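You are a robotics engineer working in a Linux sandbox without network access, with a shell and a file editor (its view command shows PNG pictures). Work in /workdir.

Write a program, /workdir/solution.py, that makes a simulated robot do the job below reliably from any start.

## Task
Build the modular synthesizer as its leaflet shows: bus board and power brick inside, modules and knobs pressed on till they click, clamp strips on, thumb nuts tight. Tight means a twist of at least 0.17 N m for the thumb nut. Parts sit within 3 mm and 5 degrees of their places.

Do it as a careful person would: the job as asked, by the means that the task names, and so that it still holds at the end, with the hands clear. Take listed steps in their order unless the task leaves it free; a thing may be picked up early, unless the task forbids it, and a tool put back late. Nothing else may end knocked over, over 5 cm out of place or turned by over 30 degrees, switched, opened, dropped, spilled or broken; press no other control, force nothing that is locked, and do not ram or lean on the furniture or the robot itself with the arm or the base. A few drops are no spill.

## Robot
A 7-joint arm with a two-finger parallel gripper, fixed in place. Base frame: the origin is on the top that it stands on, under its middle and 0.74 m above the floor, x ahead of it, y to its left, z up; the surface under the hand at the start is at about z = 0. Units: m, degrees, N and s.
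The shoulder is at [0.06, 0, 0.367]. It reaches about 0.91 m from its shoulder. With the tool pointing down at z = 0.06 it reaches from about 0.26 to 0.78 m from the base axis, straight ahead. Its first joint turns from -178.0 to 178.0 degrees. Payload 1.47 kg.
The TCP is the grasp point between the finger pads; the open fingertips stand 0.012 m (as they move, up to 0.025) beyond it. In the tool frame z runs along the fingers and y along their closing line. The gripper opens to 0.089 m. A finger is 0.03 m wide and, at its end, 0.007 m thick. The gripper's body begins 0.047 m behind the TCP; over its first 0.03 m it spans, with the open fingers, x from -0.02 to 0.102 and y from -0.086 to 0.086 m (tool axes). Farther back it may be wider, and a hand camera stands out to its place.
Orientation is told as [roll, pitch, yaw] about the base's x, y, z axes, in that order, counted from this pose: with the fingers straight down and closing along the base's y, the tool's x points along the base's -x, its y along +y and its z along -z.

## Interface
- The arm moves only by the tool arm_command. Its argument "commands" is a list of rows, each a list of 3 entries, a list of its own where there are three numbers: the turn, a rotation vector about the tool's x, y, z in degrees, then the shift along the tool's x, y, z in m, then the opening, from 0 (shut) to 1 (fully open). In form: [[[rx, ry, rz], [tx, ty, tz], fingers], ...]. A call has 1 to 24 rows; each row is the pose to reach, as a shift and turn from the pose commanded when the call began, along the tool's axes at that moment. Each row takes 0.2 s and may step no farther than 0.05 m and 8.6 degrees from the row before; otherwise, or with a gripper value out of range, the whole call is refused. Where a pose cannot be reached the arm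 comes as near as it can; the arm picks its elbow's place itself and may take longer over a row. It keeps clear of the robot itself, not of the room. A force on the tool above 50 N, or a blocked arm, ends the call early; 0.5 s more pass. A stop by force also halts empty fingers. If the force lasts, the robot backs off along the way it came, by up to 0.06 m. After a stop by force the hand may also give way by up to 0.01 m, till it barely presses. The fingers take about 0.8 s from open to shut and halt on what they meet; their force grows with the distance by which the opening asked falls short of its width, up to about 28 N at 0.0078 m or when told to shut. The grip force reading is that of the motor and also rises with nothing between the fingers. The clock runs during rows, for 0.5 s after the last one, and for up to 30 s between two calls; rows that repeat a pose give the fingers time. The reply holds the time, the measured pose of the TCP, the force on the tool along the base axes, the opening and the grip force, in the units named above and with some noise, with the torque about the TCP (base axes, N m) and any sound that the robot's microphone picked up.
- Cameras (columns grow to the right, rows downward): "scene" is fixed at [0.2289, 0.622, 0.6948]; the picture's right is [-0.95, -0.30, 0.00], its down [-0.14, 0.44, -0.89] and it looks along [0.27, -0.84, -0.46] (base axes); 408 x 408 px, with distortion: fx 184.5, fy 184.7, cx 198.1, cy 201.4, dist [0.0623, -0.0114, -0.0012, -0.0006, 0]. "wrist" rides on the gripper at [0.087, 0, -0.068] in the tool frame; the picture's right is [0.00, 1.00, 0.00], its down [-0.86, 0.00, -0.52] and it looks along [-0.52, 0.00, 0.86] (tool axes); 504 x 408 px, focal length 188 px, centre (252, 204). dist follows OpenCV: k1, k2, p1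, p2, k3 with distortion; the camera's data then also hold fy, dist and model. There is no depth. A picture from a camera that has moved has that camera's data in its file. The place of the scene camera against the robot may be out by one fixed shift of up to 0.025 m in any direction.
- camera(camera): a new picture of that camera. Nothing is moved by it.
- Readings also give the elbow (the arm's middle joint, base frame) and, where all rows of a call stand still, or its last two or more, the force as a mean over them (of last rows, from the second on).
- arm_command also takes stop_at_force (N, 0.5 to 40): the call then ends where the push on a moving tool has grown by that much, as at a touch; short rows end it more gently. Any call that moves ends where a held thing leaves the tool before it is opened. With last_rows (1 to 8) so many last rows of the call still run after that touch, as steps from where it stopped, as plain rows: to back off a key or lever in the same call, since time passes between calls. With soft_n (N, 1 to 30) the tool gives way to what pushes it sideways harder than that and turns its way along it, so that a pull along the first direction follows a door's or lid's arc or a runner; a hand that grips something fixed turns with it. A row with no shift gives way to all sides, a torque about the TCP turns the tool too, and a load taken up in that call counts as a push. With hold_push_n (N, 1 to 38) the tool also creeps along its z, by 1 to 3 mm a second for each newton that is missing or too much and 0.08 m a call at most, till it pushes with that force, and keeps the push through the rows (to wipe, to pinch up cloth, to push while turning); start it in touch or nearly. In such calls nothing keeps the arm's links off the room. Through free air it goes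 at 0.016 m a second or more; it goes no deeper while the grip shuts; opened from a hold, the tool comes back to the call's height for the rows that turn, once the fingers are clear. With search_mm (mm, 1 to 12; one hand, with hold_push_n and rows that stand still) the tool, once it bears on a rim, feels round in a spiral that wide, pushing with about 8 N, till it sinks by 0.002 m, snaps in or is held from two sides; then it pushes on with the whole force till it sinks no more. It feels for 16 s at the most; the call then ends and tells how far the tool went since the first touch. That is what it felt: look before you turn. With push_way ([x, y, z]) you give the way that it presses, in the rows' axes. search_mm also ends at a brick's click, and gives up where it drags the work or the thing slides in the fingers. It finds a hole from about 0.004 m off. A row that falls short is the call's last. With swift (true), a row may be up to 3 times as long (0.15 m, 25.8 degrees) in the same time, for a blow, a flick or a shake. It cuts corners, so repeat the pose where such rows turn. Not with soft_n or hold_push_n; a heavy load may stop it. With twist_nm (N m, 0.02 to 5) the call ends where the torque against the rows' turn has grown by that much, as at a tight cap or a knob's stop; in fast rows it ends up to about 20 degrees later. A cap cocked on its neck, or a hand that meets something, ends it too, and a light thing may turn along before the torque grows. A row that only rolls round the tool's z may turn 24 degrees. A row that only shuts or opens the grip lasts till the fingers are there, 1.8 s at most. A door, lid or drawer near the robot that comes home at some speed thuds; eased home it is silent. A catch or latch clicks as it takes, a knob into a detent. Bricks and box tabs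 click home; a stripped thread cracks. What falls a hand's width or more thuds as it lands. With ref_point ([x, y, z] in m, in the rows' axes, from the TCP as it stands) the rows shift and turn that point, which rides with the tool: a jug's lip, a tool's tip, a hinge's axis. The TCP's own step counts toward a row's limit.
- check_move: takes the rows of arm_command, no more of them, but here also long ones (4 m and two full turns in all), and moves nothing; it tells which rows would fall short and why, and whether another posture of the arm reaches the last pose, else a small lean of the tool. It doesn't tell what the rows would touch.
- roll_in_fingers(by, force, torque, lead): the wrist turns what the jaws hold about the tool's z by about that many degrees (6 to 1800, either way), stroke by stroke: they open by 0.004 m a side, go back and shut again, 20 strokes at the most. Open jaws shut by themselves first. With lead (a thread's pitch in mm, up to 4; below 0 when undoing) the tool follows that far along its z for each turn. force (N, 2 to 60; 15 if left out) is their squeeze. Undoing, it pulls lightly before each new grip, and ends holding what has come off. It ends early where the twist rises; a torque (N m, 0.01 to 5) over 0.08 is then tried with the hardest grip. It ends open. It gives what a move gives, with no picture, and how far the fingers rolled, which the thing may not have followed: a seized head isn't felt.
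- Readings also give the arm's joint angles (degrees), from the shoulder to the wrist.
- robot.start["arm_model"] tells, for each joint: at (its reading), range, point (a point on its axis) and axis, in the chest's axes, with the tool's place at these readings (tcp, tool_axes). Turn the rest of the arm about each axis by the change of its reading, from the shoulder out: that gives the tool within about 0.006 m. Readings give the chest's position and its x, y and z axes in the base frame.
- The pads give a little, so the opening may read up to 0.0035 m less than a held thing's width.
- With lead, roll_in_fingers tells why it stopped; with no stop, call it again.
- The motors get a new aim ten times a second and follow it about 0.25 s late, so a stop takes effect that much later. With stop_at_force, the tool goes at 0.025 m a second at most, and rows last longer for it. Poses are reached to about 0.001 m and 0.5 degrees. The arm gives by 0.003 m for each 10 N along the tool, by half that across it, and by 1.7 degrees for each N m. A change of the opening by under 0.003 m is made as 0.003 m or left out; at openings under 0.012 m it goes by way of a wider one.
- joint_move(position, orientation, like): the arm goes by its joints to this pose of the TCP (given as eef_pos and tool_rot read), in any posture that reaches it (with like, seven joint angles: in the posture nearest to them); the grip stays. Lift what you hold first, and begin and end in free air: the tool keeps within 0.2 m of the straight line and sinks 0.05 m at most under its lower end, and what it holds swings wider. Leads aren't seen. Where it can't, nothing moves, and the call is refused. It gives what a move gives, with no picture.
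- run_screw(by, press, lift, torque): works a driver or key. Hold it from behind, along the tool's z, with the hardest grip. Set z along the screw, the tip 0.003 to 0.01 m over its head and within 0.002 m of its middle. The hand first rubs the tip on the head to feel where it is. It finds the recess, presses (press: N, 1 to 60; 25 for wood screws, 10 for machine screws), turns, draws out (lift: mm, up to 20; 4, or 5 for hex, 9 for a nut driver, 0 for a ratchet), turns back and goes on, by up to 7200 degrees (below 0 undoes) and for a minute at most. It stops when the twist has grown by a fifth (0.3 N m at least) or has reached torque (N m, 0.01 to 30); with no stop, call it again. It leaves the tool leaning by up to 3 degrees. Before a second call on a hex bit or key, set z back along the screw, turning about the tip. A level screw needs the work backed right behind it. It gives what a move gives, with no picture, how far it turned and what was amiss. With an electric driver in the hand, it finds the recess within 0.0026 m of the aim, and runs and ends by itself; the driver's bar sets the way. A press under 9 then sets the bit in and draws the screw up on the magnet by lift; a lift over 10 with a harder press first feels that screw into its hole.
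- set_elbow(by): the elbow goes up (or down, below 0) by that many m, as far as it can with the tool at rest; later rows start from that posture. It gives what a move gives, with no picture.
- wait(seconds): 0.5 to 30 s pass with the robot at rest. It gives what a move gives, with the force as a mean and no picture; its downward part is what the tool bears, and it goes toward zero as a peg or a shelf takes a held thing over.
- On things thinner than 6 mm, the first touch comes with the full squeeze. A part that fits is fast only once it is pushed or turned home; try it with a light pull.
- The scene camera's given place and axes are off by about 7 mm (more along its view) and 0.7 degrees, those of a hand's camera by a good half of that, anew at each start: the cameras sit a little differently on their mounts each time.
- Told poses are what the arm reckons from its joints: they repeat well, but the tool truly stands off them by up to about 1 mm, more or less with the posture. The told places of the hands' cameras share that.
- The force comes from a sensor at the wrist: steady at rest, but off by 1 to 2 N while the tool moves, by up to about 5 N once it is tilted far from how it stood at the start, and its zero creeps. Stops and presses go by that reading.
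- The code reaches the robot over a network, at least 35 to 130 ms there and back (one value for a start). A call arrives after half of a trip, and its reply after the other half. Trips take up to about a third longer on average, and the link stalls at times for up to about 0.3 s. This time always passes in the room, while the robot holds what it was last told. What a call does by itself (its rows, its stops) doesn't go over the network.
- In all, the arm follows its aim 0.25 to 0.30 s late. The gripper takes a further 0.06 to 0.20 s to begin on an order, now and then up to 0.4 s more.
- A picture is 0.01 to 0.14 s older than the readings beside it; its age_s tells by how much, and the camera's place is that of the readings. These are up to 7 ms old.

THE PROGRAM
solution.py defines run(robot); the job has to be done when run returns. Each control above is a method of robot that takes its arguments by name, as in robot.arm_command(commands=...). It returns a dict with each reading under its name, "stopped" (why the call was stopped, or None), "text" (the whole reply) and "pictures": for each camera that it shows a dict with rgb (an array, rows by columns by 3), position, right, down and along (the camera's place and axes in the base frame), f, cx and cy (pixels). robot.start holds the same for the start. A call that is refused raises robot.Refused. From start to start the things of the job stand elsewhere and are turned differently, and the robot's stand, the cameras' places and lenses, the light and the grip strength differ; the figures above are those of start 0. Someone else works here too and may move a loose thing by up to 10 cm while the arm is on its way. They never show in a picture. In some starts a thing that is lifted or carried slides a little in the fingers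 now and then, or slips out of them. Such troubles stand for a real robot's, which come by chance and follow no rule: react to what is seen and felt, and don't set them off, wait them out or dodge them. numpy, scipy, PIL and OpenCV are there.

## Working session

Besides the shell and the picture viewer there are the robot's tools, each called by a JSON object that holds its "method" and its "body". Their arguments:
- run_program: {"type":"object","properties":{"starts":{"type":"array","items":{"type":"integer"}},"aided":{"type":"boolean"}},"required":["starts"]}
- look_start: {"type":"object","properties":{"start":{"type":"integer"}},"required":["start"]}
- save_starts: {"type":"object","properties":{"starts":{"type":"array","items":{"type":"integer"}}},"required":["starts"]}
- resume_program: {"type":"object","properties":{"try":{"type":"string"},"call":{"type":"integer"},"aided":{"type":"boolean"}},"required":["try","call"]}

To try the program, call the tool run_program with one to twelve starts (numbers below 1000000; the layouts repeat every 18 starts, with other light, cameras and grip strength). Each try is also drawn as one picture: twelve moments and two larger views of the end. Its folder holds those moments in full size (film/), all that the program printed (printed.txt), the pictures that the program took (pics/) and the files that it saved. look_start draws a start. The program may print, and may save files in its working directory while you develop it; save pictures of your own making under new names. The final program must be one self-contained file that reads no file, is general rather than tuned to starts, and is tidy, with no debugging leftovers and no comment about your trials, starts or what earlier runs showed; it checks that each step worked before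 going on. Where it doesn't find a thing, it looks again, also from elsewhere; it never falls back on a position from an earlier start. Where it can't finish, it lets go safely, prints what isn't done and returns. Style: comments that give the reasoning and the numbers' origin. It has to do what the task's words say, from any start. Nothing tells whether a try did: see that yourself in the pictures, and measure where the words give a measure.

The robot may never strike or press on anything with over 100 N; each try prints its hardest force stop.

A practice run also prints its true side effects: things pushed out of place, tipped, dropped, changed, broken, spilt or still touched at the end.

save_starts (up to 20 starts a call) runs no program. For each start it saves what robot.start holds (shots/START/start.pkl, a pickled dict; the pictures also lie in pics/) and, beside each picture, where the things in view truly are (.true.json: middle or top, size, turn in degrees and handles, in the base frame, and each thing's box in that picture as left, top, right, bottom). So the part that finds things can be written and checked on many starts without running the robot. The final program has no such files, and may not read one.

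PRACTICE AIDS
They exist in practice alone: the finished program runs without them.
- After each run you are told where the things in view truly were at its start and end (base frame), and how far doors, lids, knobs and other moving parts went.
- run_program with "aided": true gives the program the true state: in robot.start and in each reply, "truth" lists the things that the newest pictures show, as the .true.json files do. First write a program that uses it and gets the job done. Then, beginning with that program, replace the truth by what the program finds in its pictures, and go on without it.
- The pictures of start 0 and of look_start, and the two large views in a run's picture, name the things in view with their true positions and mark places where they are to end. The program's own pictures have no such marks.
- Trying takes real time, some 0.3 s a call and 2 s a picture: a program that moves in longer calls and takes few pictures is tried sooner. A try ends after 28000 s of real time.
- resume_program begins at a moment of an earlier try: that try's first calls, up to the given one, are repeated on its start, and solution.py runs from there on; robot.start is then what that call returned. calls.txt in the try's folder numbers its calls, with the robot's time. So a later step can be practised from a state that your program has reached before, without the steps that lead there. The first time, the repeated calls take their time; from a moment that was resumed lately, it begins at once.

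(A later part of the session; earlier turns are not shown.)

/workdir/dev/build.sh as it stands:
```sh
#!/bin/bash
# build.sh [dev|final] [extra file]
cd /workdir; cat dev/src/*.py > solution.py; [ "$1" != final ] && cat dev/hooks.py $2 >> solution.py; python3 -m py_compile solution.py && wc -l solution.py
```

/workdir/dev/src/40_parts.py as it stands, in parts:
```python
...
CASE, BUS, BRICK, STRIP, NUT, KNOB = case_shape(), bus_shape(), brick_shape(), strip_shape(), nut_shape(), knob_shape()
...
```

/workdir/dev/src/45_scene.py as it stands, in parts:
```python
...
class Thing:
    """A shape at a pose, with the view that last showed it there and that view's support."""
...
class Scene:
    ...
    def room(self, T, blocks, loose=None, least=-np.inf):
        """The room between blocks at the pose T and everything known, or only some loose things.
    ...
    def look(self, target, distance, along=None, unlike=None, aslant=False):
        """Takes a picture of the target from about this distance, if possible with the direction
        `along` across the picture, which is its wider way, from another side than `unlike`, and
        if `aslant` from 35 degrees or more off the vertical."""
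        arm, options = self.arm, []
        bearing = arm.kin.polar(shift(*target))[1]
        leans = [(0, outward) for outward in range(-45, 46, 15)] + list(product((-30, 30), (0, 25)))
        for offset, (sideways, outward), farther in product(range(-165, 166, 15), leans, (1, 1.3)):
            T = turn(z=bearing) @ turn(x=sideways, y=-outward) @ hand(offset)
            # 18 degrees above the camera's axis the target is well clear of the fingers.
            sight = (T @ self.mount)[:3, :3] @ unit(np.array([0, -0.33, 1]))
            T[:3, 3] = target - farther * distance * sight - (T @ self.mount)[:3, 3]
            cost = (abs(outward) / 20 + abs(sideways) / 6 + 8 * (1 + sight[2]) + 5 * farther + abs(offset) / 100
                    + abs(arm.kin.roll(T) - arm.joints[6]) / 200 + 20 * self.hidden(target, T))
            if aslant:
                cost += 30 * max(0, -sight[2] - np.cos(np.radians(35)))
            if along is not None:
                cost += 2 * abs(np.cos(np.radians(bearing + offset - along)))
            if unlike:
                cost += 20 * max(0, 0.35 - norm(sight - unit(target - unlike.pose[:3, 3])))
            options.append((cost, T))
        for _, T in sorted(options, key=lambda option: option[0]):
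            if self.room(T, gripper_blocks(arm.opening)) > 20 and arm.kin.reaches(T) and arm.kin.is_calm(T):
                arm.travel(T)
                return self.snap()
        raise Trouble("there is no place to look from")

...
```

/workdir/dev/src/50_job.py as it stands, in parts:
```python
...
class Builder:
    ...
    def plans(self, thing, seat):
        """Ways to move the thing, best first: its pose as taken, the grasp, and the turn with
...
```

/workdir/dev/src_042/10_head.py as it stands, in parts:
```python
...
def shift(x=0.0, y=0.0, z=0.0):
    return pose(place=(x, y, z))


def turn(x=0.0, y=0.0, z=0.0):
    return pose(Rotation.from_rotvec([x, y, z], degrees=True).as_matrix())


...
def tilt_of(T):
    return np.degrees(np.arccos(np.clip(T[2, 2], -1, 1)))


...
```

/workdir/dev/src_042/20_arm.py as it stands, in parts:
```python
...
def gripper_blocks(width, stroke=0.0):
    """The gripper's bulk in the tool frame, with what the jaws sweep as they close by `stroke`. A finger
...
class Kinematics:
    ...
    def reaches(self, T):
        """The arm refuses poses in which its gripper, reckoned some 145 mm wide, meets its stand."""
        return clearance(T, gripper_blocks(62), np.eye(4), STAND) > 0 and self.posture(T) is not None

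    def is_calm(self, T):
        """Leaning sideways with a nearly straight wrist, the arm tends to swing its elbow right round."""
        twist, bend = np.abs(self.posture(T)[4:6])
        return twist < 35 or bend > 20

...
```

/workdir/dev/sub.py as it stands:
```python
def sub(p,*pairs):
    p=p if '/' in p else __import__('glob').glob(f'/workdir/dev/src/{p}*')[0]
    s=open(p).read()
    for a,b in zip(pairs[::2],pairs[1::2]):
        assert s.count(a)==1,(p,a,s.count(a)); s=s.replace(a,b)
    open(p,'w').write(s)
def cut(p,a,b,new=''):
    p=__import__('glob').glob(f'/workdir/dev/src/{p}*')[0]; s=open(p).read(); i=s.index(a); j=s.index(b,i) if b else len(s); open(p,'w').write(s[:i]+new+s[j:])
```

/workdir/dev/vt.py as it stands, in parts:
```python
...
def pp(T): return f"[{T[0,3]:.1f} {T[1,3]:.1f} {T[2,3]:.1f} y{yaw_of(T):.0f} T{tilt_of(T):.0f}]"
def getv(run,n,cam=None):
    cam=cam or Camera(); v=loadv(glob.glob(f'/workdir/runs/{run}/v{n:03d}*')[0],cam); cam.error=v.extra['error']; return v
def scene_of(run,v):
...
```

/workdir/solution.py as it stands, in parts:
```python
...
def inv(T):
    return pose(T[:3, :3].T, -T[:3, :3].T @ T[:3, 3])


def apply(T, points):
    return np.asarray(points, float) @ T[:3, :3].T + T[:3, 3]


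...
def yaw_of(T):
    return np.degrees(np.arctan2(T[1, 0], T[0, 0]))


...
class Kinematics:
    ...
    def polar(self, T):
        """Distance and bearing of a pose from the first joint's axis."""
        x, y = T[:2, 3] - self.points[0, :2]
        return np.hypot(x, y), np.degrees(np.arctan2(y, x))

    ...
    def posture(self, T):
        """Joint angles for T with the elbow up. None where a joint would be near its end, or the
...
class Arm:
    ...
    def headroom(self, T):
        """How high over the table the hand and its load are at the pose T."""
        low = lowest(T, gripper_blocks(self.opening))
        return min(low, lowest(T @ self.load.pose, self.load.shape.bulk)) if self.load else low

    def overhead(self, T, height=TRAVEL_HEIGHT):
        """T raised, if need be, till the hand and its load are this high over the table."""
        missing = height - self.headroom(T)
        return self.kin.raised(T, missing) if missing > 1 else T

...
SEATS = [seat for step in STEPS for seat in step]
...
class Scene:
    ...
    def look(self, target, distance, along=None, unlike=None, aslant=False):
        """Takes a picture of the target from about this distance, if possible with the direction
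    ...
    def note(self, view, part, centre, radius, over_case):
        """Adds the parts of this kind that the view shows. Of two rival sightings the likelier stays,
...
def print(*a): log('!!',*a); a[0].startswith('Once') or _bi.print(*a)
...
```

```bash
cd /workdir; cat runs/043_start160/log.txt | sed 's/  */ /g' | cut -c1-260 | head -80; cat dev/vt.py; cat dev/src/40_parts.py
```

```text
 0.0 #1 v1 run
 393.1 #2 arm_14 [-272.9 -45.1 230.5 y-161.9] F [-0.2, 0.1, -0.3] w 27.1 [-29 68 7 26 -7 86 2] 
 393.1 #3 v2 survey
 400.3 #4 arm_11 [1.7 -203.1 232.2 y-90.8] F [-0.5, 0.0, -0.2] w 27.1 [-23 24 24 104 -12 55 -38] 
 400.3 #5 v3 survey
 409.7 #6 arm_20 [306.8 -51.5 231.3 y-177.1] F [-0.3, -0.1, 0.0] w 27.1 [ -6 -44 30 166 25 56 44] 
 409.7 #7 v4 survey
 409.7 survey whi0.65[-175.5 12.3 4.1 y-179.0 T7.9] cla0.92[20.5 -186.1 18.7 y-4.4] cla0.91[24.3 -139.2 18.1 y-4.4] thu0.89[359.2 26.4 1.4 y-134.8] thu0.84[258.0 26.6 1.9 y-134.8] thu0.80[308.4 26.3 1.6 y-134.8] thu0.79[207.4 26.2 2.0 y-134.8] kno0.97[308.4 -2
 409.7 === install white module [81. 0. 28.] real 339 cpu 13
 417.3 #8 arm_15 [-143.5 5.3 109.7 y-179.4 T14.9] F [-0.4, -0.1, -0.2] w 27.1 [-41 49 18 81 -14 67 24] 
 417.3 #9 v5 locate
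 417.3 confirm whi False 2 [0.65, 0.26] [-175.5 12.3 4.1 y-179.0 T7.9] moved [0. 0.]
 417.3 note whi0.51[-161.3 20.2 0.8 y0.2] whi0.46[-78.3 -112.8 22.9 y-103.1]
 435.8 #10 arm_13 [-64.8 -65.0 119.5 y-104.2] F [-0.4, -0.1, -0.2] w 27.1 [-50 35 34 113 -30 40 -28] 
 435.8 #11 v6 locate
 435.8 confirm whi False 5 [0.46, 0.07] [-78.3 -112.8 22.9 y-103.1] moved [0. 0.]
 435.8 note whi0.58[-38.5 -150.8 28.6 y85.5 T3.5]
 453.5 #12 arm_4 [-29.0 -100.0 125.2 y-98.6] F [-0.2, -0.3, -0.4] w 27.1 [-47 33 36 116 -30 40 -28] 
 453.5 #13 v7 locate
 453.5 confirm whi False 6 [0.58, 0.09] [-38.5 -150.8 28.6 y85.5 T3.5] moved [0. 0.]
 453.5 note whi0.55[-83.0 -162.1 29.5 y85.1 T7.8]
 469.7 #14 arm_6 [-59.8 -120.2 126.3 y-114.6] F [-0.3, 0.0, -0.2] w 27.1 [-41 37 32 107 -27 44 -15] 
 469.7 #15 v8 locate
 469.7 confirm whi False 7 [0.55, 0.07] [-83.0 -162.1 29.5 y85.1 T7.8] moved [0. 0.]
 469.7 note whi0.64[-91.8 -161.9 27.6 y-94.4 T12.4]
 485.9 #16 arm_10 [-272.5 -45.7 230.6 y-161.7] F [-0.2, -0.1, -0.4] w 27.1 [-31 70 19 25 -17 87 4] 
 485.9 #17 v9 survey
 491.8 #18 arm_11 [2.0 -203.8 230.5 y-90.6] F [-0.1, 0.0, 0.0] w 27.1 [-38 28 41 103 -22 57 -31] 
 491.8 #19 v10 survey
 495.9 #20 arm_1 [1.7 -203.6 230.5 y-90.6] F [-0.1, 0.0, -0.3] w 27.1 [-38 28 41 103 -22 57 -31] 
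 498.7 #21 join0 [307.5 -50.6 230.3 y-176.9] F [0.1, -0.3, 0.0] w 27.1 [ 22 -39 -1 167 -1 52 64] 
 500.0 #22 arm_3 [307.2 -50.9 230.3 y-176.8 T0.4] F [-0.2, -0.2, -0.2] w 27.1 [ 22 -38 -1 167 -1 52 64] 
 500.0 #23 v11 survey
 508.1 #24 arm_20 [3.7 16.3 230.8 y-96.4] F [-0.2, 0.1, -0.3] w 27.1 [ 17 1 -41 133 1 46 -62] 
 508.1 #25 v12 survey
 518.4 #26 arm_1 [4.0 16.2 230.7 y-96.4] F [-0.3, 0.3, -0.3] w 27.1 [ 17 1 -41 133 1 46 -62] 
 520.5 #27 join0 [0.6 167.5 230.6 y-86.0] F [-0.2, -0.1, 0.0] w 27.1 [-40 -4 -4 139 0 45 -92] 
 521.8 #28 arm_3 [0.4 167.3 230.7 y-86.0] F [-0.3, 0.2, -0.1] w 27.1 [-40 -4 -4 139 0 45 -92] 
 521.8 #29 v13 survey
 521.8 survey cla0.92[20.5 -186.1 18.7 y-4.4] cla0.91[24.3 -139.2 18.1 y-4.4] thu0.89[359.2 26.4 1.4 y-134.8] thu0.84[258.0 26.6 1.9 y-134.8] thu0.80[308.4 26.3 1.6 y-134.8] thu0.79[207.4 26.2 2.0 y-134.8] kno0.97[308.4 -29.3 2.1 y-134.8] kno0.97[257.9 -29.3 2
 528.4 #30 arm_12 [69.9 -160.7 132.8 y-86.5] F [-0.4, 0.1, -0.3] w 27.1 [-14 21 14 127 -9 33 -42] 
 528.4 #31 v14 survey
 533.6 #32 arm_7 [72.3 19.4 132.5 y-89.6] F [-0.5, 0.3, 0.0] w 27.1 [-29 5 9 150 -2 26 -64] 
 533.6 #33 v15 survey
 533.6 survey cla0.92[20.5 -186.1 18.7 y-4.4] cla0.91[24.3 -139.2 18.1 y-4.4] thu0.89[359.2 26.4 1.4 y-134.8] thu0.84[258.0 26.6 1.9 y-134.8] thu0.80[308.4 26.3 1.6 y-134.8] thu0.79[207.4 26.2 2.0 y-134.8] kno0.97[308.4 -29.3 2.1 y-134.8] kno0.97[257.9 -29.3 2
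 545.7 #34 arm_16 [132.5 -3.5 134.4 y179.0] F [-0.2, -0.2, -0.3] w 27.1 [-22 -2 10 158 1 24 34] 
 545.7 #35 v16 locate
 545.7 confirm whi True 15 [0.51, 0.49] [80.7 -0.5 30.2 y-179.9] moved [8.6 5.1]
 545.7 take whi tool on part [0.0 0.0 51.9 y90.0] open 20 tool [416.3 -104.7 82.0 y44.9]
 553.7 #36 arm_16 [80.8 -0.3 113.9 y-89.9] F [-0.5, -0.1, -0.3] w 20.5 [-28 9 11 149 -4 22 -59] 
 553.7 #37 v17 take
 553.7 confirm whi True 16 [0.5, 0.56] [81.9 -0.6 29.5 y-178.8] moved [1.4 1.1]
 560.6 #38 arm_9 [82.0 -0.8 80.8 y-88.9 T0.3] F [-0.1, 0.0, 0.1] w 20.5 [-26 15 8 149 -9 16 -56] 
 562.1 #39 arm_2 [82.1 -0.7 82.1 y-88.9 T0.3] F [-0.5, 0.0, -0.3] w 0.0 [-26 15 8 149 -9 16 -56] 
 563.6 #40 arm_2 [82.1 -0.7 82.1 y-88.9 T0.3] F [-0.4, -0.1, 0.1] w 20.1 [-26 15 8 149 -9 16 -56] 
 564.6 #41 arm_1 [82.5 -1.0 113.3 y-88.9] F [-0.6, 0.0, -0.2] w 20.1 [-28 8 11 150 -5 22 -58] 
 564.6 !! Once more: the fingers did not get hold of the white module.
 568.6 #42 arm_16 [111.8 -2.7 213.5 y179.0] F [-0.3, -0.3, -0.2] w 20.1 [-30 -14 16 152 6 42 28] 
 568.6 #43 v18 locate
 568.6 confirm whi False [0.52] [81.9 -0.6 29.5 y-178.8] moved [0. 0.]
 568.6 note whi/side/0.68[46.0 -144.0 38.3 y86.3 T42.3] whi/side/0.68[77.5 2.9 43.5 y178.8 T6.0] whi/side/0.66[118.4 -0.7 58.5 y178.6 T14.9]
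 583.6 #44 arm_24 [35.1 6.2 145.2 y-16.0 T0.4] F [-0.4, -0.1, 0.0] w 20.1 [ -28 8 8 142 -2 30 -138] 
 585.1 #45 arm_4 [29.2 8.4 138.9 y-2.1] F [-0.4, 0.1, 0.2] w 20.1 [ -30 10 9 141 -3 29 -151] 
 585.1 #46 v19 locate
 585.1 confirm whi True 18 [0.49, 0.6] [81.8 -0.3 30.2 y-180.0] moved [14.4 6.1]
 585.1 take whi tool on part [0.0 0.0 51.9 y90.0] open 20 tool [415.4 -104.0 82.0 y44.8]
 593.6 #47 arm_16 [82.2 -0.3 114.1 y-89.9] F [-0.6, -0.1, 0.3] w 20.1 [-16 8 0 150 0 22 -61] 
 593.6 #48 v20 take
 593.6 confirm whi True 19 [0.56, 0.6] [81.2 -0.5 30.3 y-180.0 T2.7] moved [0.7 2.7]
 601.0 #49 arm_9 [83.7 -2.1 81.8 y-89.9 T2.6] F [-0.7, -0.3, -0.1] w 20.1 [-14 15 -2 150 -7 14 -54] 
 602.5 #50 arm_2 [83.8 -2.1 81.8 y-89.9 T2.6] F [-0.7, 0.0, 0.0] w 0.0 [-14 15 -2 150 -7 14 -54] 
 604.0 #51 arm_2 [83.8 -2.1 81.8 y-89.9 T2.6] F [-0.4, 0.0, 0.0] w 20.1 [-14 15 -2 150 -7 14 -54] 
 605.0 #52 arm_1 [85.3 -2.0 114.5 y-89.9 T2.5] F [-0.6, -0.2, -0.3] w 20.1 [-14 8 -1 151 -6 20 -55] 
 605.0 !! Once more: the fingers did not get hold of the white module.
 608.6 #53 arm_14 [111.4 -3.7 214.1 y179.0] F [-0.7, 0.0, 0.0] w 20.1 [-14 -13 0 151 0 42 33] 
 608.6 #54 v21 locate
 608.6 confirm whi False [0.53] [81.2 -0.5 30.3 y-180.0 T2.7] moved [0. 0.]
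 608.6 note whi0.73[82.8 -0.8 32.2 y-0.5 T8.7] whi/side/0.68[46.0 -142.8 40.8 y86.0 T40.9]
 624.4 #55 arm_24 [36.3 2.1 134.7 y-15.2] F [-0.6, 0.0, 0.0] w 20.1 [ -16 10 -4 142 1 28 -140] 
 625.9 #56 arm_4 [31.4 4.1 127.9 y-1.6] F [-0.7, 0.1, 0.0] w 20.1 [ -18 12 -2 141 1 28 -154] 
import glob,pickle,time,json,sys
for _f in sorted(glob.glob('/workdir/dev/src/[0-9]*.py')): exec(compile(open(_f).read(),_f,'exec'))
np.set_printoptions(precision=2, suppress=True, linewidth=200)
def loadv(f,cam):
    d=pickle.load(open(f,'rb')); p=dict(d['pic']); p['rgb']=cv2.imdecode(p['rgb'],1)
    v=View(p,cam,d['tool'],d['width']); v.tag=d['tag']; v.truth=d.get('truth'); v.file=f; v.extra=d; return v
def loadrun(run,cam=None):
    cam=cam or Camera(); return [loadv(f,cam) for f in sorted(glob.glob(run+'/v[0-9]*.pkl'))],cam
def truth(start):
    tr={}
    for t in json.load(open(f'/workdir/shots/{start%18}/pics/000_scene.true.json'))['things']:
        tr.setdefault(t['name'].split()[0],[]).append(shift(*np.array(t['centre'])*1000)@turn(z=t['yaw'])@shift(z=-t['size'][2]*500))
    return tr
def draw(v,items,sc=3,crop=None,gam=1.4):
    im=cv2.resize((255*(v.image/255)**(1/gam)).astype(np.uint8),None,fx=sc,fy=sc,interpolation=cv2.INTER_CUBIC)
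    for shape,T in items:
        P,n,f,c=v.edges(shape,T,2.0); u=v.project(P,T)
        for a,b,k in zip(u,f,c):
            good=k>0.5 and norm(a-b)<1
            cv2.circle(im,tuple(np.round(((a+0.5)*sc-0.5)*8).astype(int)),8,(0,255,255) if good else (255,0,255),-1,cv2.LINE_AA,3)
    if crop:
        c=(v.project(np.array([0,0,items[0][0].top/2]),items[0][1])*sc).astype(int); im=cv2.getRectSubPix(im,crop,tuple(map(float,c)))
    return im
def sheet(ims,cols,out='/workdir/v/a.png'):
    w=max(i.shape[1] for i in ims); h=max(i.shape[0] for i in ims); M=np.zeros((h*((len(ims)+cols-1)//cols),w*cols,3),np.uint8)
    for k,i in enumerate(ims): M[h*(k//cols):h*(k//cols)+i.shape[0],w*(k%cols):w*(k%cols)+i.shape[1]]=i
    cv2.imwrite(out,M[:,:,::-1])
def geofit(make,g,obs,names,prior=1.5,iters=4):
    """fit geometry numbers g[names] of make(g) on obs=[(views,T,slack,cam)], alternating with poses"""
    g=dict(g); g0=dict(g)
    for it in range(iters):
        S=make(g); A=[];B=[]; Sd=[make({**g,n:g[n]+0.002}) for n in names]; H=np.eye(len(names))/prior**2; r=-np.array([g[n]-g0[n] for n in names])/prior**2
        for k,(views,T,slack,cam) in enumerate(obs):
            T=fit(views,S,T,slack,2.5,camera=cam); obs[k]=(views,T,slack,cam); Js=[];ms=[];ws=[]
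            for v in views:
                P,n,f,c=v.edges(S,T,2.0); u=v.project(P,T); m=((f-u)*n).sum(1); eye=apply(inv(T),v.pose[:3,3])
                cols=[]
                for D in Sd:
                    Q=D.seen_from(eye)[:,0]; d=norm(P[:,None]-Q[None]); Q=Q[d.argmin(1)]; Q=np.where(d.min(1)[:,None]<0.02,Q,P)
                    cols.append(((v.project(Q,T)-u)*n).sum(1)/0.002)
                for p in np.eye(6)*.01: cols.append(((v.project(P,T@nudge(p))-u)*n).sum(1)/.01)
                Js.append(np.stack(cols,1)); ms.append(m); ws.append(c/(1+(m/0.5)**2)/0.25)
            J,m,w=map(np.concatenate,(Js,ms,ws)); N=len(names); F=J.T*w@J; b=J.T@(w*m); F[N:,N:]+=np.diag(np.array(slack,float)**-2)
            K=F[:N,N:]@np.linalg.inv(F[N:,N:]); H+=F[:N,:N]-K@F[N:,:N]; r+=b[:N]-K@b[N:]
        st=np.linalg.solve(H,r)
        for n,s in zip(names,st): g[n]=round(float(g[n]+s),2)
    return g
def things(v):
    t=v.truth or []; return t['things'] if isinstance(t,dict) else t
def nm(s): return s.name[:3]+('','/side/','/head/')[s.part.lies.index(s)]
def pp(T): return f"[{T[0,3]:.1f} {T[1,3]:.1f} {T[2,3]:.1f} y{yaw_of(T):.0f} T{tilt_of(T):.0f}]"
def getv(run,n,cam=None):
    cam=cam or Camera(); v=loadv(glob.glob(f'/workdir/runs/{run}/v{n:03d}*')[0],cam); cam.error=v.extra['error']; return v
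def scene_of(run,v):
    d=pickle.load(open('/workdir/shots/0/start.pkl','rb')); B=Builder(type('R',(),dict(start=d))); sc=B.scene; sc.camera=v.camera; sc.mount=inv(v.extra["tool"])@v.pose
    sc.bench=v.extra['case']; sc.case=Thing(CASE,sc.bench); sc.set_built([SEATS[k] for k in v.extra['built']])
    for f in sorted(glob.glob(f'/workdir/runs/{run}/v0*survey.pkl'))[:3]:
        w=loadv(f,v.camera); sc.overviews.append(w)
        for x,y,_ in NEAR_BY:
            c=apply(w.extra['case'],(x,y,10))
            if norm(c[:2]-w.pose[:2,3])<220:
                for S in TRAYS:
                    for T,s in detect(w,S,c,110,1):
                        if s>SURE: sc.trays[S]=Thing(S,grounded(T),w,s)
    return B,sc


# ----------------------------------------------------------------------------------------------
# The kit. Sizes were measured in the hand camera's pictures, heights of seats by touch.
# ----------------------------------------------------------------------------------------------

# A way to take a part: the lowest spot for the middle of the fingertips, the side that the
# camera is on (the jaws close across that), the part's width there, and for a poor hold how many
# degrees of extra lean it is worth to avoid it. A poor hold only serves to set the part down elsewhere.
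Hold = namedtuple("Hold", "spot heading width poor", defaults=[0])

PITCH = 40.64                       # 8 units of the Eurorack grid: the width of a module's slot
STUD_X, STUD_Y = 122.0, 58.0
SHAFT_Y = 33.0
REST_HEIGHT = 18.0                  # of the ribs on which the strips and the bus board are laid out


def case_shape():
    """The case; x runs along it, and y from the brick's bay toward the bus board's pins."""
    shape = Shape("case", 50, 360)
    shape.levels = (0.0,)
    shape.blocks.append(box(103, 56, (0, 9)))
    for side in (-1, 1):
        cheek = (side * 102.8, side * 139.6)
        shape.rectangle(cheek, 72.2, 50)
        shape.blocks += [box(cheek, 72.2, (0, 50)), box(103, (side * 56, side * 72.5), (0, 48)),
                         box(103, (side * 65.2, side * 72.5), (0, 50))]
        for y, z, inward, key in ((56, 48, 1, BRIGHTER), (65.2, 50, 1, BRIGHTER), (72.5, 50, -1, ANY)):
            shape.edge((-100, side * y, z), (100, side * y, z), (0, side * inward, 0), key, spacing=6)
        shape.edge((side * 102.4, -52, 9.5), (side * 102.4, 52, 9.5), (-side, 0, 0), spacing=6)
        shape.ring(side * 61, 26, 12, 6.7, GOLDEN)
        shape.solids.append(box(3, 3, (9, 22)) + (side * 61, 26, 0))
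        shape.solids += [box(1.5, (51, 56) * np.array(side), (9, 46)) + (k * PITCH / 2, 0, 0) for k in (-3, -1, 1, 3)]
        for y in (-STUD_Y, STUD_Y):
            shape.ring(side * STUD_X, y, 68, 2.3, count=8)
            shape.solids.append(box(3, 3, (50, 68)) + (side * STUD_X, y, 0))
    shape.rectangle(28.5, (-47.6, -4.6), 14, BRIGHTER)
    shape.rectangle(25.6, (-44.7, -7.5), 14, DARKER)
    shape.solids.append(box(28.5, (-47.6, -4.6), (9, 14)))
    shape.mark((-27, 27), range(-40, -10, 4), 14, (5, 0, 0))
    return shape


def tray_shape(x, y):
    shape = Shape("tray", 12, 180)
    shape.levels = (0.0,)
    shape.blocks.append(box(x, y, (0, 4)))
    for side in (-1, 1):    # the corners are rounded, so the rim's edges stop short of them
        for inset, key in ((0, DARKER), (5.5, BRIGHTER)):
            a, b = side * (x - inset), side * (y - inset)
            shape.edge((a, 12 - y, 12), (a, y - 12, 12), (-side, 0, 0), key, spacing=6)
            shape.edge((12 - x, b, 12), (x - 12, b, 12), (0, -side, 0), key, spacing=6)
        shape.solids += [box((side * x, side * (x - 5)), y, (0, 12.5)), box(x, (side * y, side * (y - 5)), (0, 12.5))]
    return shape


def bus_shape():
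    shape = Shape("bus board", 2, 180)
    shape.levels = (REST_HEIGHT, 6.0)      # on its rest, or half off it
    shape.guesses = [turn(x=angle) for angle in (-40, -20, 20, 40)]
    shape.cuboid(92.3, 20, (0, 2), GREENER)
    for x in PITCH * np.arange(-2, 3):
        shape.cuboid((x - 5, x + 5), 11.3, (2, 12.5), BLACK_ON_GREEN)
        shape.rectangle((x - 2.1, x + 2.1), 10, 12.8, GOLD_ON_BLACK)
    for x in (-61, 61):
        shape.ring(x, 0, 2, 3.4, count=8)
    shape.paint("green", (-71, -51, -27, -14, 14, 27, 51, 71), (-12, 0, 12), 2)
    shape.holds = [Hold((x, 0, 4.5), 90, 10) for x in (0, -PITCH, PITCH)]      # by a header
    return shape


def brick_shape():
    shape = Shape("power brick", 18, 180)
    shape.rectangle(24.4, 17.4, 18.2, BRIGHTER, spacing=3)
    for x, side in product(range(-18, 19, 6), (-1, 1)):      # its seven vents
        shape.edge((x + 0.9 * side, -12, 18.2), (x + 0.9 * side, 12, 18.2), (-side, 0, 0), DARKER, spacing=6)
    shape.solids.append(box(25, 18, (0, 18)))
    shape.paint("grey", (-21, 21), (-15, 0, 15), 18.2)
    shape.holds = [Hold((0, 0, 8.5), 90, 50), Hold((0, 0, 8.5), 0, 36)]        # above the bay's fence
    for aside in (0, 14, -14, 24, -24):     # where it lies hemmed in: by its top edge or a corner
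        shape.holds += [Hold((0, aside, 13), 90, 50, 20 + abs(aside)), Hold((aside, 0, 13), 0, 36, 20 + abs(aside))]
    return shape


def module_shape(name, colour, shafts):
    """A module; its name is printed on the side that goes to the case's front, at y below zero."""
    shape = Shape(f"{name} module", 22, 360)
    shape.rectangle(20, 64.3, 22.2)
    shape.cuboid(4.7, 10.2, (22, 44), DARKER, 3)
    shape.blocks += [box(20, 64.3, (20, 22)), box(16, 54.4, (0, 20))]
    shape.solids += [box(3, (y - 3, y + 3), (22, 37)) for y in shafts]
    # The word at the back is under 13 mm long; the name is 22 mm long with one shaft, 32 with two.
    letters = np.arange(7.5, 10.6 if len(shafts) == 1 else 15.1, 0.75)
    shape.mark(np.r_[-letters, letters], (-17.5, -16.5, -15.5), 22.2, (0, 4.5, 0))
    if len(shafts) == 1:    # four jacks take the second shaft's place
        shape.mark((-12, -9, -6, 6, 9, 12), (-28, -41), 23, (0, 6.5, 0))
    shape.paint(colour, (-14, 14), (-56, -48, 24, 34, 44, 56), 22.2)
    shape.holds = [Hold((0, 0, 27), heading, width) for heading, width in ((90, 10), (-90, 10), (0, 22), (180, 22))]

    # It may lean on something, lie on its side (79 degrees) or on its handle (125), and then shows its body.
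    tumbled = Shape(shape.name, 22, 360)
    tumbled.cuboid(20, 64.3, (20, 22.2), ANY)
    tumbled.cuboid(16, 54.4, (0, 20), ANY)
    tumbled.cuboid(4.7, 10.2, (22, 44), DARKER, 3)
    tumbled.solids, tumbled.marks, tumbled.paints = shape.solids, shape.marks, shape.paints
    tumbled.tilts = [turn(y=side * roll) for roll in (30, 55, 79, 125) for side in (-1, 1)] + [turn(x=20), turn(x=-20)]
    # Where the handle lies against something, only a corner of it can be pinched.
    tumbled.holds = shape.holds + [Hold((x, 0, 27), heading, 22, 2 * abs(x)) for x in (-8, 8, -16, 16) for heading in (0, 180)]
    shape.may_lie_as(tumbled)
    return shape


def strip_shape():
    shape = Shape("clamp strip", 8, 180)
    shape.levels = (REST_HEIGHT, 2.0)
    shape.proof = LIKELY        # rails, rims and the mat's lines all look somewhat like it
    shape.rectangle(134, 7.9, 8.1)
    for x in (-STUD_X, STUD_X):
        shape.ring(x, 0, 8.1, 3.9, DARKER)
    shape.blocks.append(box(134, 8, (0, 8)))
    shape.paint("grey", range(-110, 111, 20), (0,), 8.1)
    # Half a slot off its middle the fingers pass between two shafts, and the camera sees one hole.
    shape.holds = [Hold((PITCH / 2, 0, 2), 0, 16), Hold((PITCH / 2, 0, 2), 180, 16)]
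    shape.holds += [Hold((x, 0, 2), heading, 16, x) for x in (80, 110, 128) for heading in (0, 180)]

    on_edge = Shape(shape.name, 16, 180)
    on_edge.cuboid(134, 4, (0, 16), ANY)
    on_edge.rectangle(134, 4, 16.1)
    on_edge.paint("grey", range(-110, 111, 20), (0,), 16.1)
    on_edge.holds = [Hold((x, 0, 5), heading, 8, x) for x in (0, 80, 110, 128) for heading in (0, 180)]
    shape.may_lie_as(on_edge, turn(x=45))       # from 27 degrees on it falls flat by itself
    return shape


def add_falls(shape, radius, depth, foot):
    """A round part may lie on its side, with its top toward +x, or on its head. A quarter turn in
    the hand brings it one lie nearer to upright. On its side it is taken at the top's end, so that
    the fingers reach only a few mm below it once it stands. A flat one seldom stays on its side."""
    def cramped(headings, *levels):
        """Holds at these heights and widths, for where it lies between a wall and a tray's 12 mm rim.
        The fingers are wider than it is, so they may have to take it with their edge."""
        return [Hold(apply(turn(z=heading), (x, 0, z)), heading, width, 27 + z)
                for z, width in levels for x in (0, 8, -8) for heading in headings]

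    wide, high = 2 * radius, shape.height
    shape.holds += cramped([0], (3.5, wide), (10, wide))
    side = shape.laid(turn(y=90), radius, 360)
    side.guesses = [turn(z=angle) for angle in range(45, 360, 45)]
    side.holds = [Hold((x, 0, z), heading, wide, poor) for x, z, poor in ((6, 2.5, 0), (12, 3.5, 30)) for heading in (180, 0)]
    side.holds += cramped([180, 0], (3.5, wide), (10, wide)) + cramped([90, -90], (3.5, high), (13.5, high))
    shape.may_lie_as(side, turn(y=-80), 0.1 if high < 1.5 * radius else 0.03)
    head = shape.laid(turn(y=180), depth, 0)
    head.holds = [Hold((0, 0, 2.5), heading, wide) for heading in (180, 0)] + cramped([0], (3.5, wide), (10, 2 * foot))
    shape.may_lie_as(head, turn(y=-87))


def nut_shape():
    """A knurled head, 9 mm high, on a narrow boss."""
    shape = Shape("thumb nut", 14, 0)
    shape.barrel(12.1, 5.3, 14.2, GOLDEN)
    shape.barrel(7, 0, 5.3, ANY)
    for z, face in ((14.2, UP), (0, -UP)):
        shape.ring(0, 0, z, 3, DARKER, face, count=14)
    shape.paint("brass", (-7, -4, 4, 7), (-6, 6), 10)
    shape.holds = [Hold((0, 0, 3.5), 0, 24)]
    add_falls(shape, 12, 10, 7)
    return shape


def knob_shape():
    shape = Shape("knob", 17, 0)
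    shape.barrel(9.9, 0, 16.5, DARKER)
    shape.ring(0, 0, 17.3, 7.5, BRIGHTER, count=24)
    shape.ring(0, 0, 0, 3.2, ANY, -UP, count=8)
    shape.solids.append(box(7.5, 7.5, (16.5, 17)))
    shape.paint("black", (-3, 3), (-3, 3), 12)
    shape.holds = [Hold((0, 0, 4.5), 0, 20)]
    add_falls(shape, 10, 17, 10)
    return shape


CASE, BUS, BRICK, STRIP, NUT, KNOB = case_shape(), bus_shape(), brick_shape(), strip_shape(), nut_shape(), knob_shape()
TRAYS = (tray_shape(120.5, 148.5), tray_shape(105.5, 93.5))
# The modules from left to right, as the leaflet shows them: name, colour and the shafts' places.
RACK = (("red", "red", (-SHAFT_Y, SHAFT_Y)), ("blue", "blue", (SHAFT_Y,)), ("yellow", "yellow", (-SHAFT_Y, SHAFT_Y)),
        ("green", "green", (SHAFT_Y,)), ("white", "grey", (SHAFT_Y,)))

# A part's place in the case; by how much it stands above that when only set down; how far it slides
# down its pins, fence, ribs, stud or shaft to get there; and what takes it home.
Seat = namedtuple("Seat", "shape place proud guided finish")

# The leaflet's steps. It has the knobs last, and they would leave the fingers no room at the strips.
STEPS = (
    [Seat(BUS, (0, 26, 13), 0, 9, None), Seat(BRICK, (0, -26, 8), 0, 6, None)],
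    [Seat(module_shape(*module), ((k - 2) * PITCH, 0, 28), 0.9, 17, "press") for k, module in enumerate(RACK)],
    [Seat(STRIP, (0, y, 50), 0, 18, None) for y in (STUD_Y, -STUD_Y)],
    [Seat(NUT, (x * STUD_X, y * STUD_Y, 58), 5.3, 4.7, "tighten") for x, y in ((-1, 1), (1, -1), (1, 1), (-1, -1))],
    [Seat(KNOB, ((k - 2) * PITCH, y, 52), 1.0, 12, "press") for k, module in enumerate(RACK) for y in module[2]],
)
SEATS = [seat for step in STEPS for seat in step]

FIXTURES = np.array([box(2000, 2000, (-50, 0)), *STAND])        # the table and the robot
# The leaflets stand behind the mat; the hand keeps out of that part of the bench, told in the case's frame.
LEAFLETS = np.array([box(900, (335, 700), (0, 300))])
```

```bash
cd /workdir; grep -an "survey \|note \|confirm\|!!" runs/043_start160/log.txt | sed 's/cla0[^]]*\]//g; s/thu0[^]]*\]//g; s/kno0[^]]*\]//g; s/  */ /g' | cut -c1-260 | head -70
```

```text
8: 409.7 survey whi0.65[-175.5 12.3 4.1 y-179.0 T7.9] tra0.77[-299.4 -62.7 0.5 y0.1] tra0.92[281.0 -30.0 -0.1 y0.0]
12: 417.3 confirm whi False 2 [0.65, 0.26] [-175.5 12.3 4.1 y-179.0 T7.9] moved [0. 0.]
13: 417.3 note whi0.51[-161.3 20.2 0.8 y0.2] whi0.46[-78.3 -112.8 22.9 y-103.1]
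16: 435.8 confirm whi False 5 [0.46, 0.07] [-78.3 -112.8 22.9 y-103.1] moved [0. 0.]
17: 435.8 note whi0.58[-38.5 -150.8 28.6 y85.5 T3.5]
20: 453.5 confirm whi False 6 [0.58, 0.09] [-38.5 -150.8 28.6 y85.5 T3.5] moved [0. 0.]
21: 453.5 note whi0.55[-83.0 -162.1 29.5 y85.1 T7.8]
24: 469.7 confirm whi False 7 [0.55, 0.07] [-83.0 -162.1 29.5 y85.1 T7.8] moved [0. 0.]
25: 469.7 note whi0.64[-91.8 -161.9 27.6 y-94.4 T12.4]
40: 521.8 survey whi0.95[-2.0 276.9 1.0 y-87.6] tra0.75[-299.3 -62.9 0.5 y0.1] tra0.92[281.5 -29.9 -0.1 y0.1]
45: 533.6 survey whi0.80[83.3 -0.7 38.4 y179.9 T5.0] tra0.75[-299.3 -62.9 0.5 y0.1] tra0.92[281.5 -29.9 -0.1 y0.1]
48: 545.7 confirm whi True 15 [0.51, 0.49] [80.7 -0.5 30.2 y-179.9] moved [8.6 5.1]
52: 553.7 confirm whi True 16 [0.5, 0.56] [81.9 -0.6 29.5 y-178.8] moved [1.4 1.1]
57: 564.6 !! Once more: the fingers did not get hold of the white module.
60: 568.6 confirm whi False [0.52] [81.9 -0.6 29.5 y-178.8] moved [0. 0.]
61: 568.6 note whi/side/0.68[46.0 -144.0 38.3 y86.3 T42.3] whi/side/0.68[77.5 2.9 43.5 y178.8 T6.0] whi/side/0.66[118.4 -0.7 58.5 y178.6 T14.9]
65: 585.1 confirm whi True 18 [0.49, 0.6] [81.8 -0.3 30.2 y-180.0] moved [14.4 6.1]
69: 593.6 confirm whi True 19 [0.56, 0.6] [81.2 -0.5 30.3 y-180.0 T2.7] moved [0.7 2.7]
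74: 605.0 !! Once more: the fingers did not get hold of the white module.
77: 608.6 confirm whi False [0.53] [81.2 -0.5 30.3 y-180.0 T2.7] moved [0. 0.]
78: 608.6 note whi0.73[82.8 -0.8 32.2 y-0.5 T8.7] whi/side/0.68[46.0 -142.8 40.8 y86.0 T40.9]
82: 625.9 confirm whi True 21 [0.51, 0.54] [81.6 -0.2 30.1 y-179.9] moved [ 2.5 179.1]
87: 640.0 confirm whi False 22 [0.54, 0.16] [81.6 -0.2 30.1 y-179.9] moved [0. 0.]
88: 640.0 !! Once more: the white module is not where it was.
91: 647.7 confirm whi True 22 [0.5, 0.57] [80.8 -0.2 30.0 y179.8] moved [0.8 0.3]
95: 655.9 confirm whi True 24 [0.51, 0.48] [80.8 -0.6 32.5 y-0.2 T4.3] moved [ 2.5 179.9]
100: 666.9 !! Once more: the fingers did not get hold of the white module.
113: 709.7 survey whi0.94[-1.9 276.7 0.8 y-87.7] tra0.74[-295.9 -61.6 0.5 y0.0] tra0.93[281.1 -29.8 -0.1 y0.0]
149: 829.2 survey whi/side/0.83[72.9 -1.0 55.8 y179.4 T39.2] whi0.47[304.6 -119.1 6.5 y-89.9] whi0.45[98.0 -172.4 2.3 y85.5 T14.0] whi0.62[-38.3 69.4 50.7 y87.6 T5.0] whi/side/0.65[-110.0 -16.3 79.9 y179.9 T30.4] whi0.50[33.5 192.7 2.4 y-179.9] whi0.54[-169.0 
152: 836.9 confirm whi False 40 [0.62, 0.17] [-38.3 69.4 50.7 y87.6 T5.0] moved [0. 0.]
153: 836.9 note whi0.73[5.3 130.3 64.4 y2.0 T8.9]
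156: 856.4 confirm whi False 48 [0.73, 0.12] [5.3 130.3 64.4 y2.0 T8.9] moved [0. 0.]
157: 856.4 note whi0.91[-2.1 277.5 0.9 y-87.4]
160: 873.8 confirm whi/side/ False 32 [0.83, 0.43] [72.9 -1.0 55.8 y179.4 T39.2] moved [0. 0.]
161: 873.8 note whi0.52[95.6 -160.7 -0.6 y85.4]
165: 892.2 confirm whi False 50 [0.52, 0.15] [95.6 -160.7 -0.6 y85.4] moved [0. 0.]
166: 892.2 note whi0.49[220.1 -123.5 25.9 y-90.0]
169: 908.2 confirm whi False 51 [0.49, 0.11] [220.1 -123.5 25.9 y-90.0] moved [0. 0.]
170: 908.2 note whi0.58[95.5 -155.7 5.8 y-94.3]
174: 927.0 confirm whi False 52 [0.58, 0.09] [95.5 -155.7 5.8 y-94.3] moved [0. 0.]
175: 927.0 note whi0.46[208.0 -129.5 49.3 y-90.0]
178: 944.0 confirm whi False 53 [0.46, 0.14] [208.0 -129.5 49.3 y-90.0] moved [0. 0.]
179: 944.0 note whi0.69[89.0 -13.9 38.1 y0.0] whi/side/0.60[97.8 -149.1 56.1 y89.0 T44.3]
182: 963.7 confirm whi False 54 [0.69, 0.18] [89.0 -13.9 38.1 y0.0] moved [0. 0.]
183: 963.7 note whi0.48[85.4 -156.8 3.4 y-94.5] whi/side/0.60[69.8 3.2 57.3 y-175.9 T53.9]
187: 983.6 confirm whi False 55 [0.48, 0.08] [85.4 -156.8 3.4 y-94.5] moved [0. 0.]
188: 983.6 note whi0.55[38.1 -86.7 31.4 y-92.2 T3.3] whi0.50[200.2 -131.2 50.7 y-90.0]
191:1000.9 confirm whi False 56 [0.55, 0.22] [38.1 -86.7 31.4 y-92.2 T3.3] moved [0. 0.]
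192:1000.9 note whi0.48[150.1 -58.7 50.1 y180.0]
195:1019.1 confirm whi False 57 [0.48, 0.11] [150.1 -58.7 50.1 y180.0] moved [0. 0.]
196:1019.1 note whi0.50[117.3 -6.4 46.0 y0.1] whi/side/0.62[178.9 -36.4 52.2 y-0.0]
200:1041.6 confirm whi/side/ False 58 [0.62, 0.13] [178.9 -36.4 52.2 y-0.0] moved [0. 0.]
201:1041.6 note whi0.70[96.6 -140.1 26.4 y82.8 T7.2]
202:1041.6 !! Once more: no white module is to be found.
221:1118.2 survey whi0.62[-112.8 -9.5 58.7 y-178.9 T5.6] whi/side/0.74[89.4 -1.7 59.0 y179.8 T35.1] whi/side/0.64[-29.3 -9.0 78.8 y179.2 T50.3] whi0.91[-2.1 276.7 1.4 y-87.4] whi/side/0.62[10.0 225.8 43.7 y95.4 T25.1] whi0.53[-130.8 272.5 -0.9 y89.9] whi0.48[-
224:1124.7 confirm whi False 63 [0.62, 0.09] [-112.8 -9.5 58.7 y-178.9 T5.6] moved [0. 0.]
225:1124.7 note whi0.55[-103.7 -128.8 23.1 y-90.2 T6.1]
229:1146.2 confirm whi True 65 [0.48, 0.48] [-135.5 265.3 8.5 y-88.8 T3.4] moved [ 12.7 178.7]
234:1157.8 confirm whi False 69 [0.48, 0.18] [-135.5 265.3 8.5 y-88.8 T3.4] moved [0. 0.]
235:1157.8 !! Once more: the white module is not where it was.
238:1165.1 confirm whi/side/ False 63 [0.64, 0.16] [-29.3 -9.0 78.8 y179.2 T50.3] moved [0. 0.]
239:1165.1 note whi0.67[0.8 125.6 48.0 y0.0] whi0.48[34.0 -122.0 48.8 y-94.7]
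242:1183.3 confirm whi False 71 [0.67, 0.12] [0.8 125.6 48.0 y0.0] moved [0. 0.]
243:1183.3 note whi0.91[-1.6 277.5 1.1 y-87.5]
247:1201.7 confirm whi False 65 [0.48, 0.13] [-276.2 152.5 6.8 y-179.6 T24.1] moved [0. 0.]
265:1266.7 survey whi0.55[-103.7 -128.8 23.1 y-90.2 T6.1] whi/side/0.61[43.1 -178.4 29.5 y-62.0 T76.6] whi0.61[-112.9 -9.5 58.8 y1.2 T5.8] whi/side/0.73[89.4 -1.6 58.9 y179.4 T35.5] whi/side/0.62[-29.6 -8.5 78.7 y178.6 T49.7] whi0.94[-2.0 276.7 1.1 y-87.2] whi
305:1384.6 survey whi0.55[-103.7 -128.8 23.1 y-90.2 T6.1] whi/side/0.61[43.1 -178.4 29.5 y-62.0 T76.6] whi/side/0.62[-29.6 -8.5 78.7 y178.6 T49.7] whi0.58[-130.8 273.1 -1.0 y89.9] whi0.77[82.6 -2.2 35.3 y-179.8 T5.6] whi0.48[301.6 -119.1 9.8 y-89.7 T3.2] whi0.
309:1395.2 confirm whi False 79 [0.58, 0.24] [-130.8 273.1 -1.0 y89.9] moved [0. 0.]
310:1395.2 note whi0.90[-3.7 276.8 1.3 y-87.5]
314:1409.1 confirm whi False 92 [0.49, 0.1] [33.2 192.7 2.6 y-179.9] moved [0. 0.]
```

```bash
cd /workdir; cat > /tmp/t1.py <<'E'
exec(open('/workdir/dev/vt.py').read())
run='043_start160'
v=getv(run,13); B,sc=scene_of(run,v); arm=B.arm
arm.tool=arm.aim=v.extra['tool']; arm.opening=27.1; arm.joints=np.array([-40,-4,-4,139,0,45,-92.])
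W=[s.shape for s in SEATS if s.shape.name.startswith('white')][0]
c=apply(sc.bench,(0,150,10)); sc.note(v,W,c,180,False)
for t in sc.loose: print(t.shape.name,t.score,pp(inv(sc.bench)@t.pose),pp(t.pose), arm.kin.polar(t.pose))
t=max(sc.loose,key=lambda t:t.score)
def fake(control,**k): print('CALL',control,len(k.get('commands',[]))); raise KeyboardInterrupt
arm.call=fake
tr=arm.travel
def travel(T):
    print('goal',pp(inv(sc.bench)@T),pp(T),arm.kin.posture(T),'headroom',arm.headroom(T)); o=arm.overhead(T); print('overhead',pp(o),arm.kin.posture(o)); return tr(T)
arm.travel=travel
import traceback
try: sc.look(t.centre,150,yaw_of(t.pose)+90,None,False)
except BaseException: traceback.print_exc()
E
python3 /tmp/t1.py; diff solution.py <(cat dev/src/*.py) | head -5
```

```text
white module 0.9495586590602716 [-2.0 276.9 1.0 y-88 T0] [277.7 -358.7 1.0 y47 T0] (np.float64(419.7087028748097), np.float64(-58.75860940616143))
goal [45.2 215.0 67.3 y87 T135] [288.4 -281.7 67.3 y-138 T135] [  7.54  66.62 -42.95 164.44  -2.7  -73.31 132.94] headroom 31.59069267918052
overhead [288.4 -281.7 123.7 y-138 T135] None
1911,2000d1910
< 
< 
< # ---- development hooks (not part of the final program)
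< import pickle as _pk, time as _tm, functools as _ft, traceback as _tb, builtins as _bi, os as _osTraceback (most recent call last):
  File "/tmp/t1.py", line 16, in <module>
    try: sc.look(t.centre,150,yaw_of(t.pose)+90,None,False)
         ~~~~~~~^^^^^^^^^^^^^^^^^^^^^^^^^^^^^^^^^^^^^^^^^^^
  File "/workdir/dev/src/45_scene.py", line 145, in look
    arm.travel(T)
    ~~~~~~~~~~^^^
  File "/tmp/t1.py", line 13, in travel
    print('goal',pp(inv(sc.bench)@T),pp(T),arm.kin.posture(T),'headroom',arm.headroom(T)); o=arm.overhead(T); print('overhead',pp(o),arm.kin.posture(o)); return tr(T)
                                                                                                                                                                 ~~^^^
  File "/workdir/dev/src/20_arm.py", line 252, in travel
    if not self.stopped and self.glide(goal):
                            ~~~~~~~~~~^^^^^^
  File "/workdir/dev/src/20_arm.py", line 197, in glide
    raise Trouble("a pose is out of reach")
Trouble: a pose is out of reach
```

```bash
cd /workdir; cat > /tmp/e.py <<'E'
exec(open('/workdir/dev/sub.py').read())
sub('45',"list(product((-30, 30), (0, 25)))","list(product((-30, -15, 15, 30), (0, 25)))",
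"""            if self.room(T, gripper_blocks(arm.opening)) > 20 and arm.kin.reaches(T) and arm.kin.is_calm(T):
""","""            if (self.room(T, gripper_blocks(arm.opening)) > 20 and arm.kin.reaches(T) and arm.kin.is_calm(T)
                    and arm.kin.reaches(arm.overhead(T))):
""")
E
python3 /tmp/e.py; python3 /tmp/t1.py 2>&1 | head -5
cat > /tmp/t2.py <<'E'
exec(open('/workdir/dev/vt.py').read())
import itertools
rng=np.random.default_rng(0)
W=[s for s in SEATS if s.shape.name.startswith('white')][0]
seats={'white':W,'nut':[s for s in SEATS if s.shape is NUT][0],'knob':[s for s in SEATS if s.shape is KNOB][0],'strip':[s for s in SEATS if s.shape is STRIP][0]}
for st in sys.argv[1:]:
    run=f'042_start{st}'
    v=getv(run,12); B,sc=scene_of(run,v); arm=B.arm
    arm.tool=arm.aim=v.extra['tool']; arm.opening=27.1; arm.joints=arm.kin.posture(arm.tool)
    got=[]
    arm.travel=lambda T: got.append(T); sc.snap=lambda: None
    print(run,pp(sc.bench),flush=True)
    for y in (300,260,220,-220,-260):
        row=''
        for x in range(-360,401,80):
            T=sc.bench@shift(x,y,0)@turn(z=rng.uniform(0,360)); t=Thing(W.shape,T); sc.loose=[t]; d=arm.kin.polar(T)[0]
            if sc.room(shift(z=3)@T,W.shape.bulk,[])<0: row+=f'    {d:3.0f}x '; continue
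            try: sc.look(t.centre,150,yaw_of(T)+90); a='L' ; a+=f'{180-tilt_of(got[-1]):02.0f}'
            except Trouble: a='l--'
            p=next(B.plans(t,W),None); a+='-' if p is None else 'p' if p[2] is None else 'P'
            row+=f'{a}{d:3.0f}  '
        print(f'{y:5d}',row,flush=True)
E
(timeout 500 python3 /tmp/t2.py 160 158 159 > /tmp/o1 2>&1 &  timeout 500 python3 /tmp/t2.py 161 162 163 > /tmp/o2 2>&1; wait); cat /tmp/o1 /tmp/o2
```

```text
Traceback (most recent call last):
  File "/tmp/t1.py", line 16, in <module>
    try: sc.look(t.centre,150,yaw_of(t.pose)+90,None,False)
         ~~~~~~~^^^^^^^^^^^^^^^^^^^^^^^^^^^^^^^^^^^^^^^^^^^
  File "/workdir/dev/src/45_scene.py", line 146, in look
042_start160 [473.0 -161.7 -0.1 y135 T0]
  300     776x L15P697      618x     540x     462x     386x     311x L30-239      175x     130x 
  260 L15p770  L15P691  L15P611  L15P532  L00P453  L00P375  L00P297  L15P222      150x      93x 
  220 L00P767  L00P687  L00P607  L00P528  L00P448  L00P368  L00P289  L00P210      133x      62x 
 -220     864x     793x     725x L00P660  L00P598  L00P541  L00P491  L00P449  L00P418  L00P401  
 -260     883x L15P814      748x L00P685  L00P626  L00P571  L00P524  L00P485  L00P456  L00P441  
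042_start158 [219.6 -350.0 -0.0 y90 T0]
  300 L15p722  L15P644      566x     489x     413x     338x     267x     203x     154x     138x 
  260 L15P716  L15P636  L15P558  L15P479  L00P401  L00P324  L15P249      178x     120x      98x 
  220 L00P711  L00P632  L00P552  L00P472  L00P393  L00P314  L00P236      160x      90x      59x 
 -220     805x     736x     669x L00P605  L00P545  L00P491  L00P446  L00P410  L00P388  L00P382  
 -260     825x     757x     693x L00P631  L00P574  L00P523  L00P480  L00P448  L00P428  L00P422  
042_start159 [473.3 -162.5 -0.1 y135 T0]
  300     776x L15P697      618x     540x L15P463      386x     311x     239x     175x     130x 
  260 L15P771  L15P691  L00P612  L00P533  L00P454  L00P375  L00P298  L15P222      150x      94x 
  220 L00P768  L00P688  L00P608  L00P528  L00P448  L00P369  L00P289      211x     133x      62x 
 -220     864x     794x     726x L00P661  L00P599  L00P542  L00P491  L00P449  L00P418  L00P402  
 -260     883x     815x L00P749  L00P685  L00P626  L00P572  L00P524  L00P485  L00P457  L00P441  
042_start161 [474.6 -162.9 -0.0 y135 T0]
  300     776x L15P697      619x     540x     463x     386x     311x L30p239      174x     128x 
  260 L15p771  L15P692  L15P612  L15P533  L00P454  L00P375  L00P298  L15P222      149x      92x 
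  220 L00P768  L00P688  L00P608  L00P528  L00P449  L00P369  L00P290  L00P211      133x      61x 
 -220     866x     796x     728x L00P662  L00P601  L00P544  L00P493  L00P451  L00P421  L00P404  
 -260     885x L15P816      750x L00P687  L00P628  L00P574  L00P526  L00P487  L00P459  L00P444  
042_start162 [473.0 -163.7 -0.0 y134 T0]
  300 L29-775  L30P696      618x     540x     462x     385x     310x     238x     174x     128x 
  260 L30P770  L15P691  L30P611  L30P532  L15P453  L15P375  L00P297  L15P221      149x      92x 
  220 L00P767  L00P687  L00P607  L00P528  L00P448  L00P368  L00P289  L00P210      132x      61x 
 -220     864x     794x     726x L00P661  L00P599  L00P542  L00P492  L00P450  L00P420  L00P403  
 -260     884x     815x     749x L00P686  L00P627  L00P573  L00P525  L00P486  L00P458  L00P443  
042_start163 [474.3 -162.1 -0.1 y135 T0]
  300     775x L15P696      618x     539x L15P462      385x     310x     238x     173x     127x 
  260 L15P770  L15P691  L15P611  L15P532  L15P453  L00P374  L00P297  L15P221      149x      91x 
  220 L00P767  L00P687  L00P607  L00P528  L00P448  L00P368  L00P289      210x     132x      60x 
 -220     865x     795x     727x L00P662  L00P600  L00P543  L00P493  L00P451  L00P421  L00P404  
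 -260     884x     816x L00P750  L00P687  L00P628  L00P574  L00P526  L00P487  L00P459  L00P444  
```

```bash
cd /workdir; dev/build.sh dev /tmp/res.py
```

```text
2001 solution.py
```

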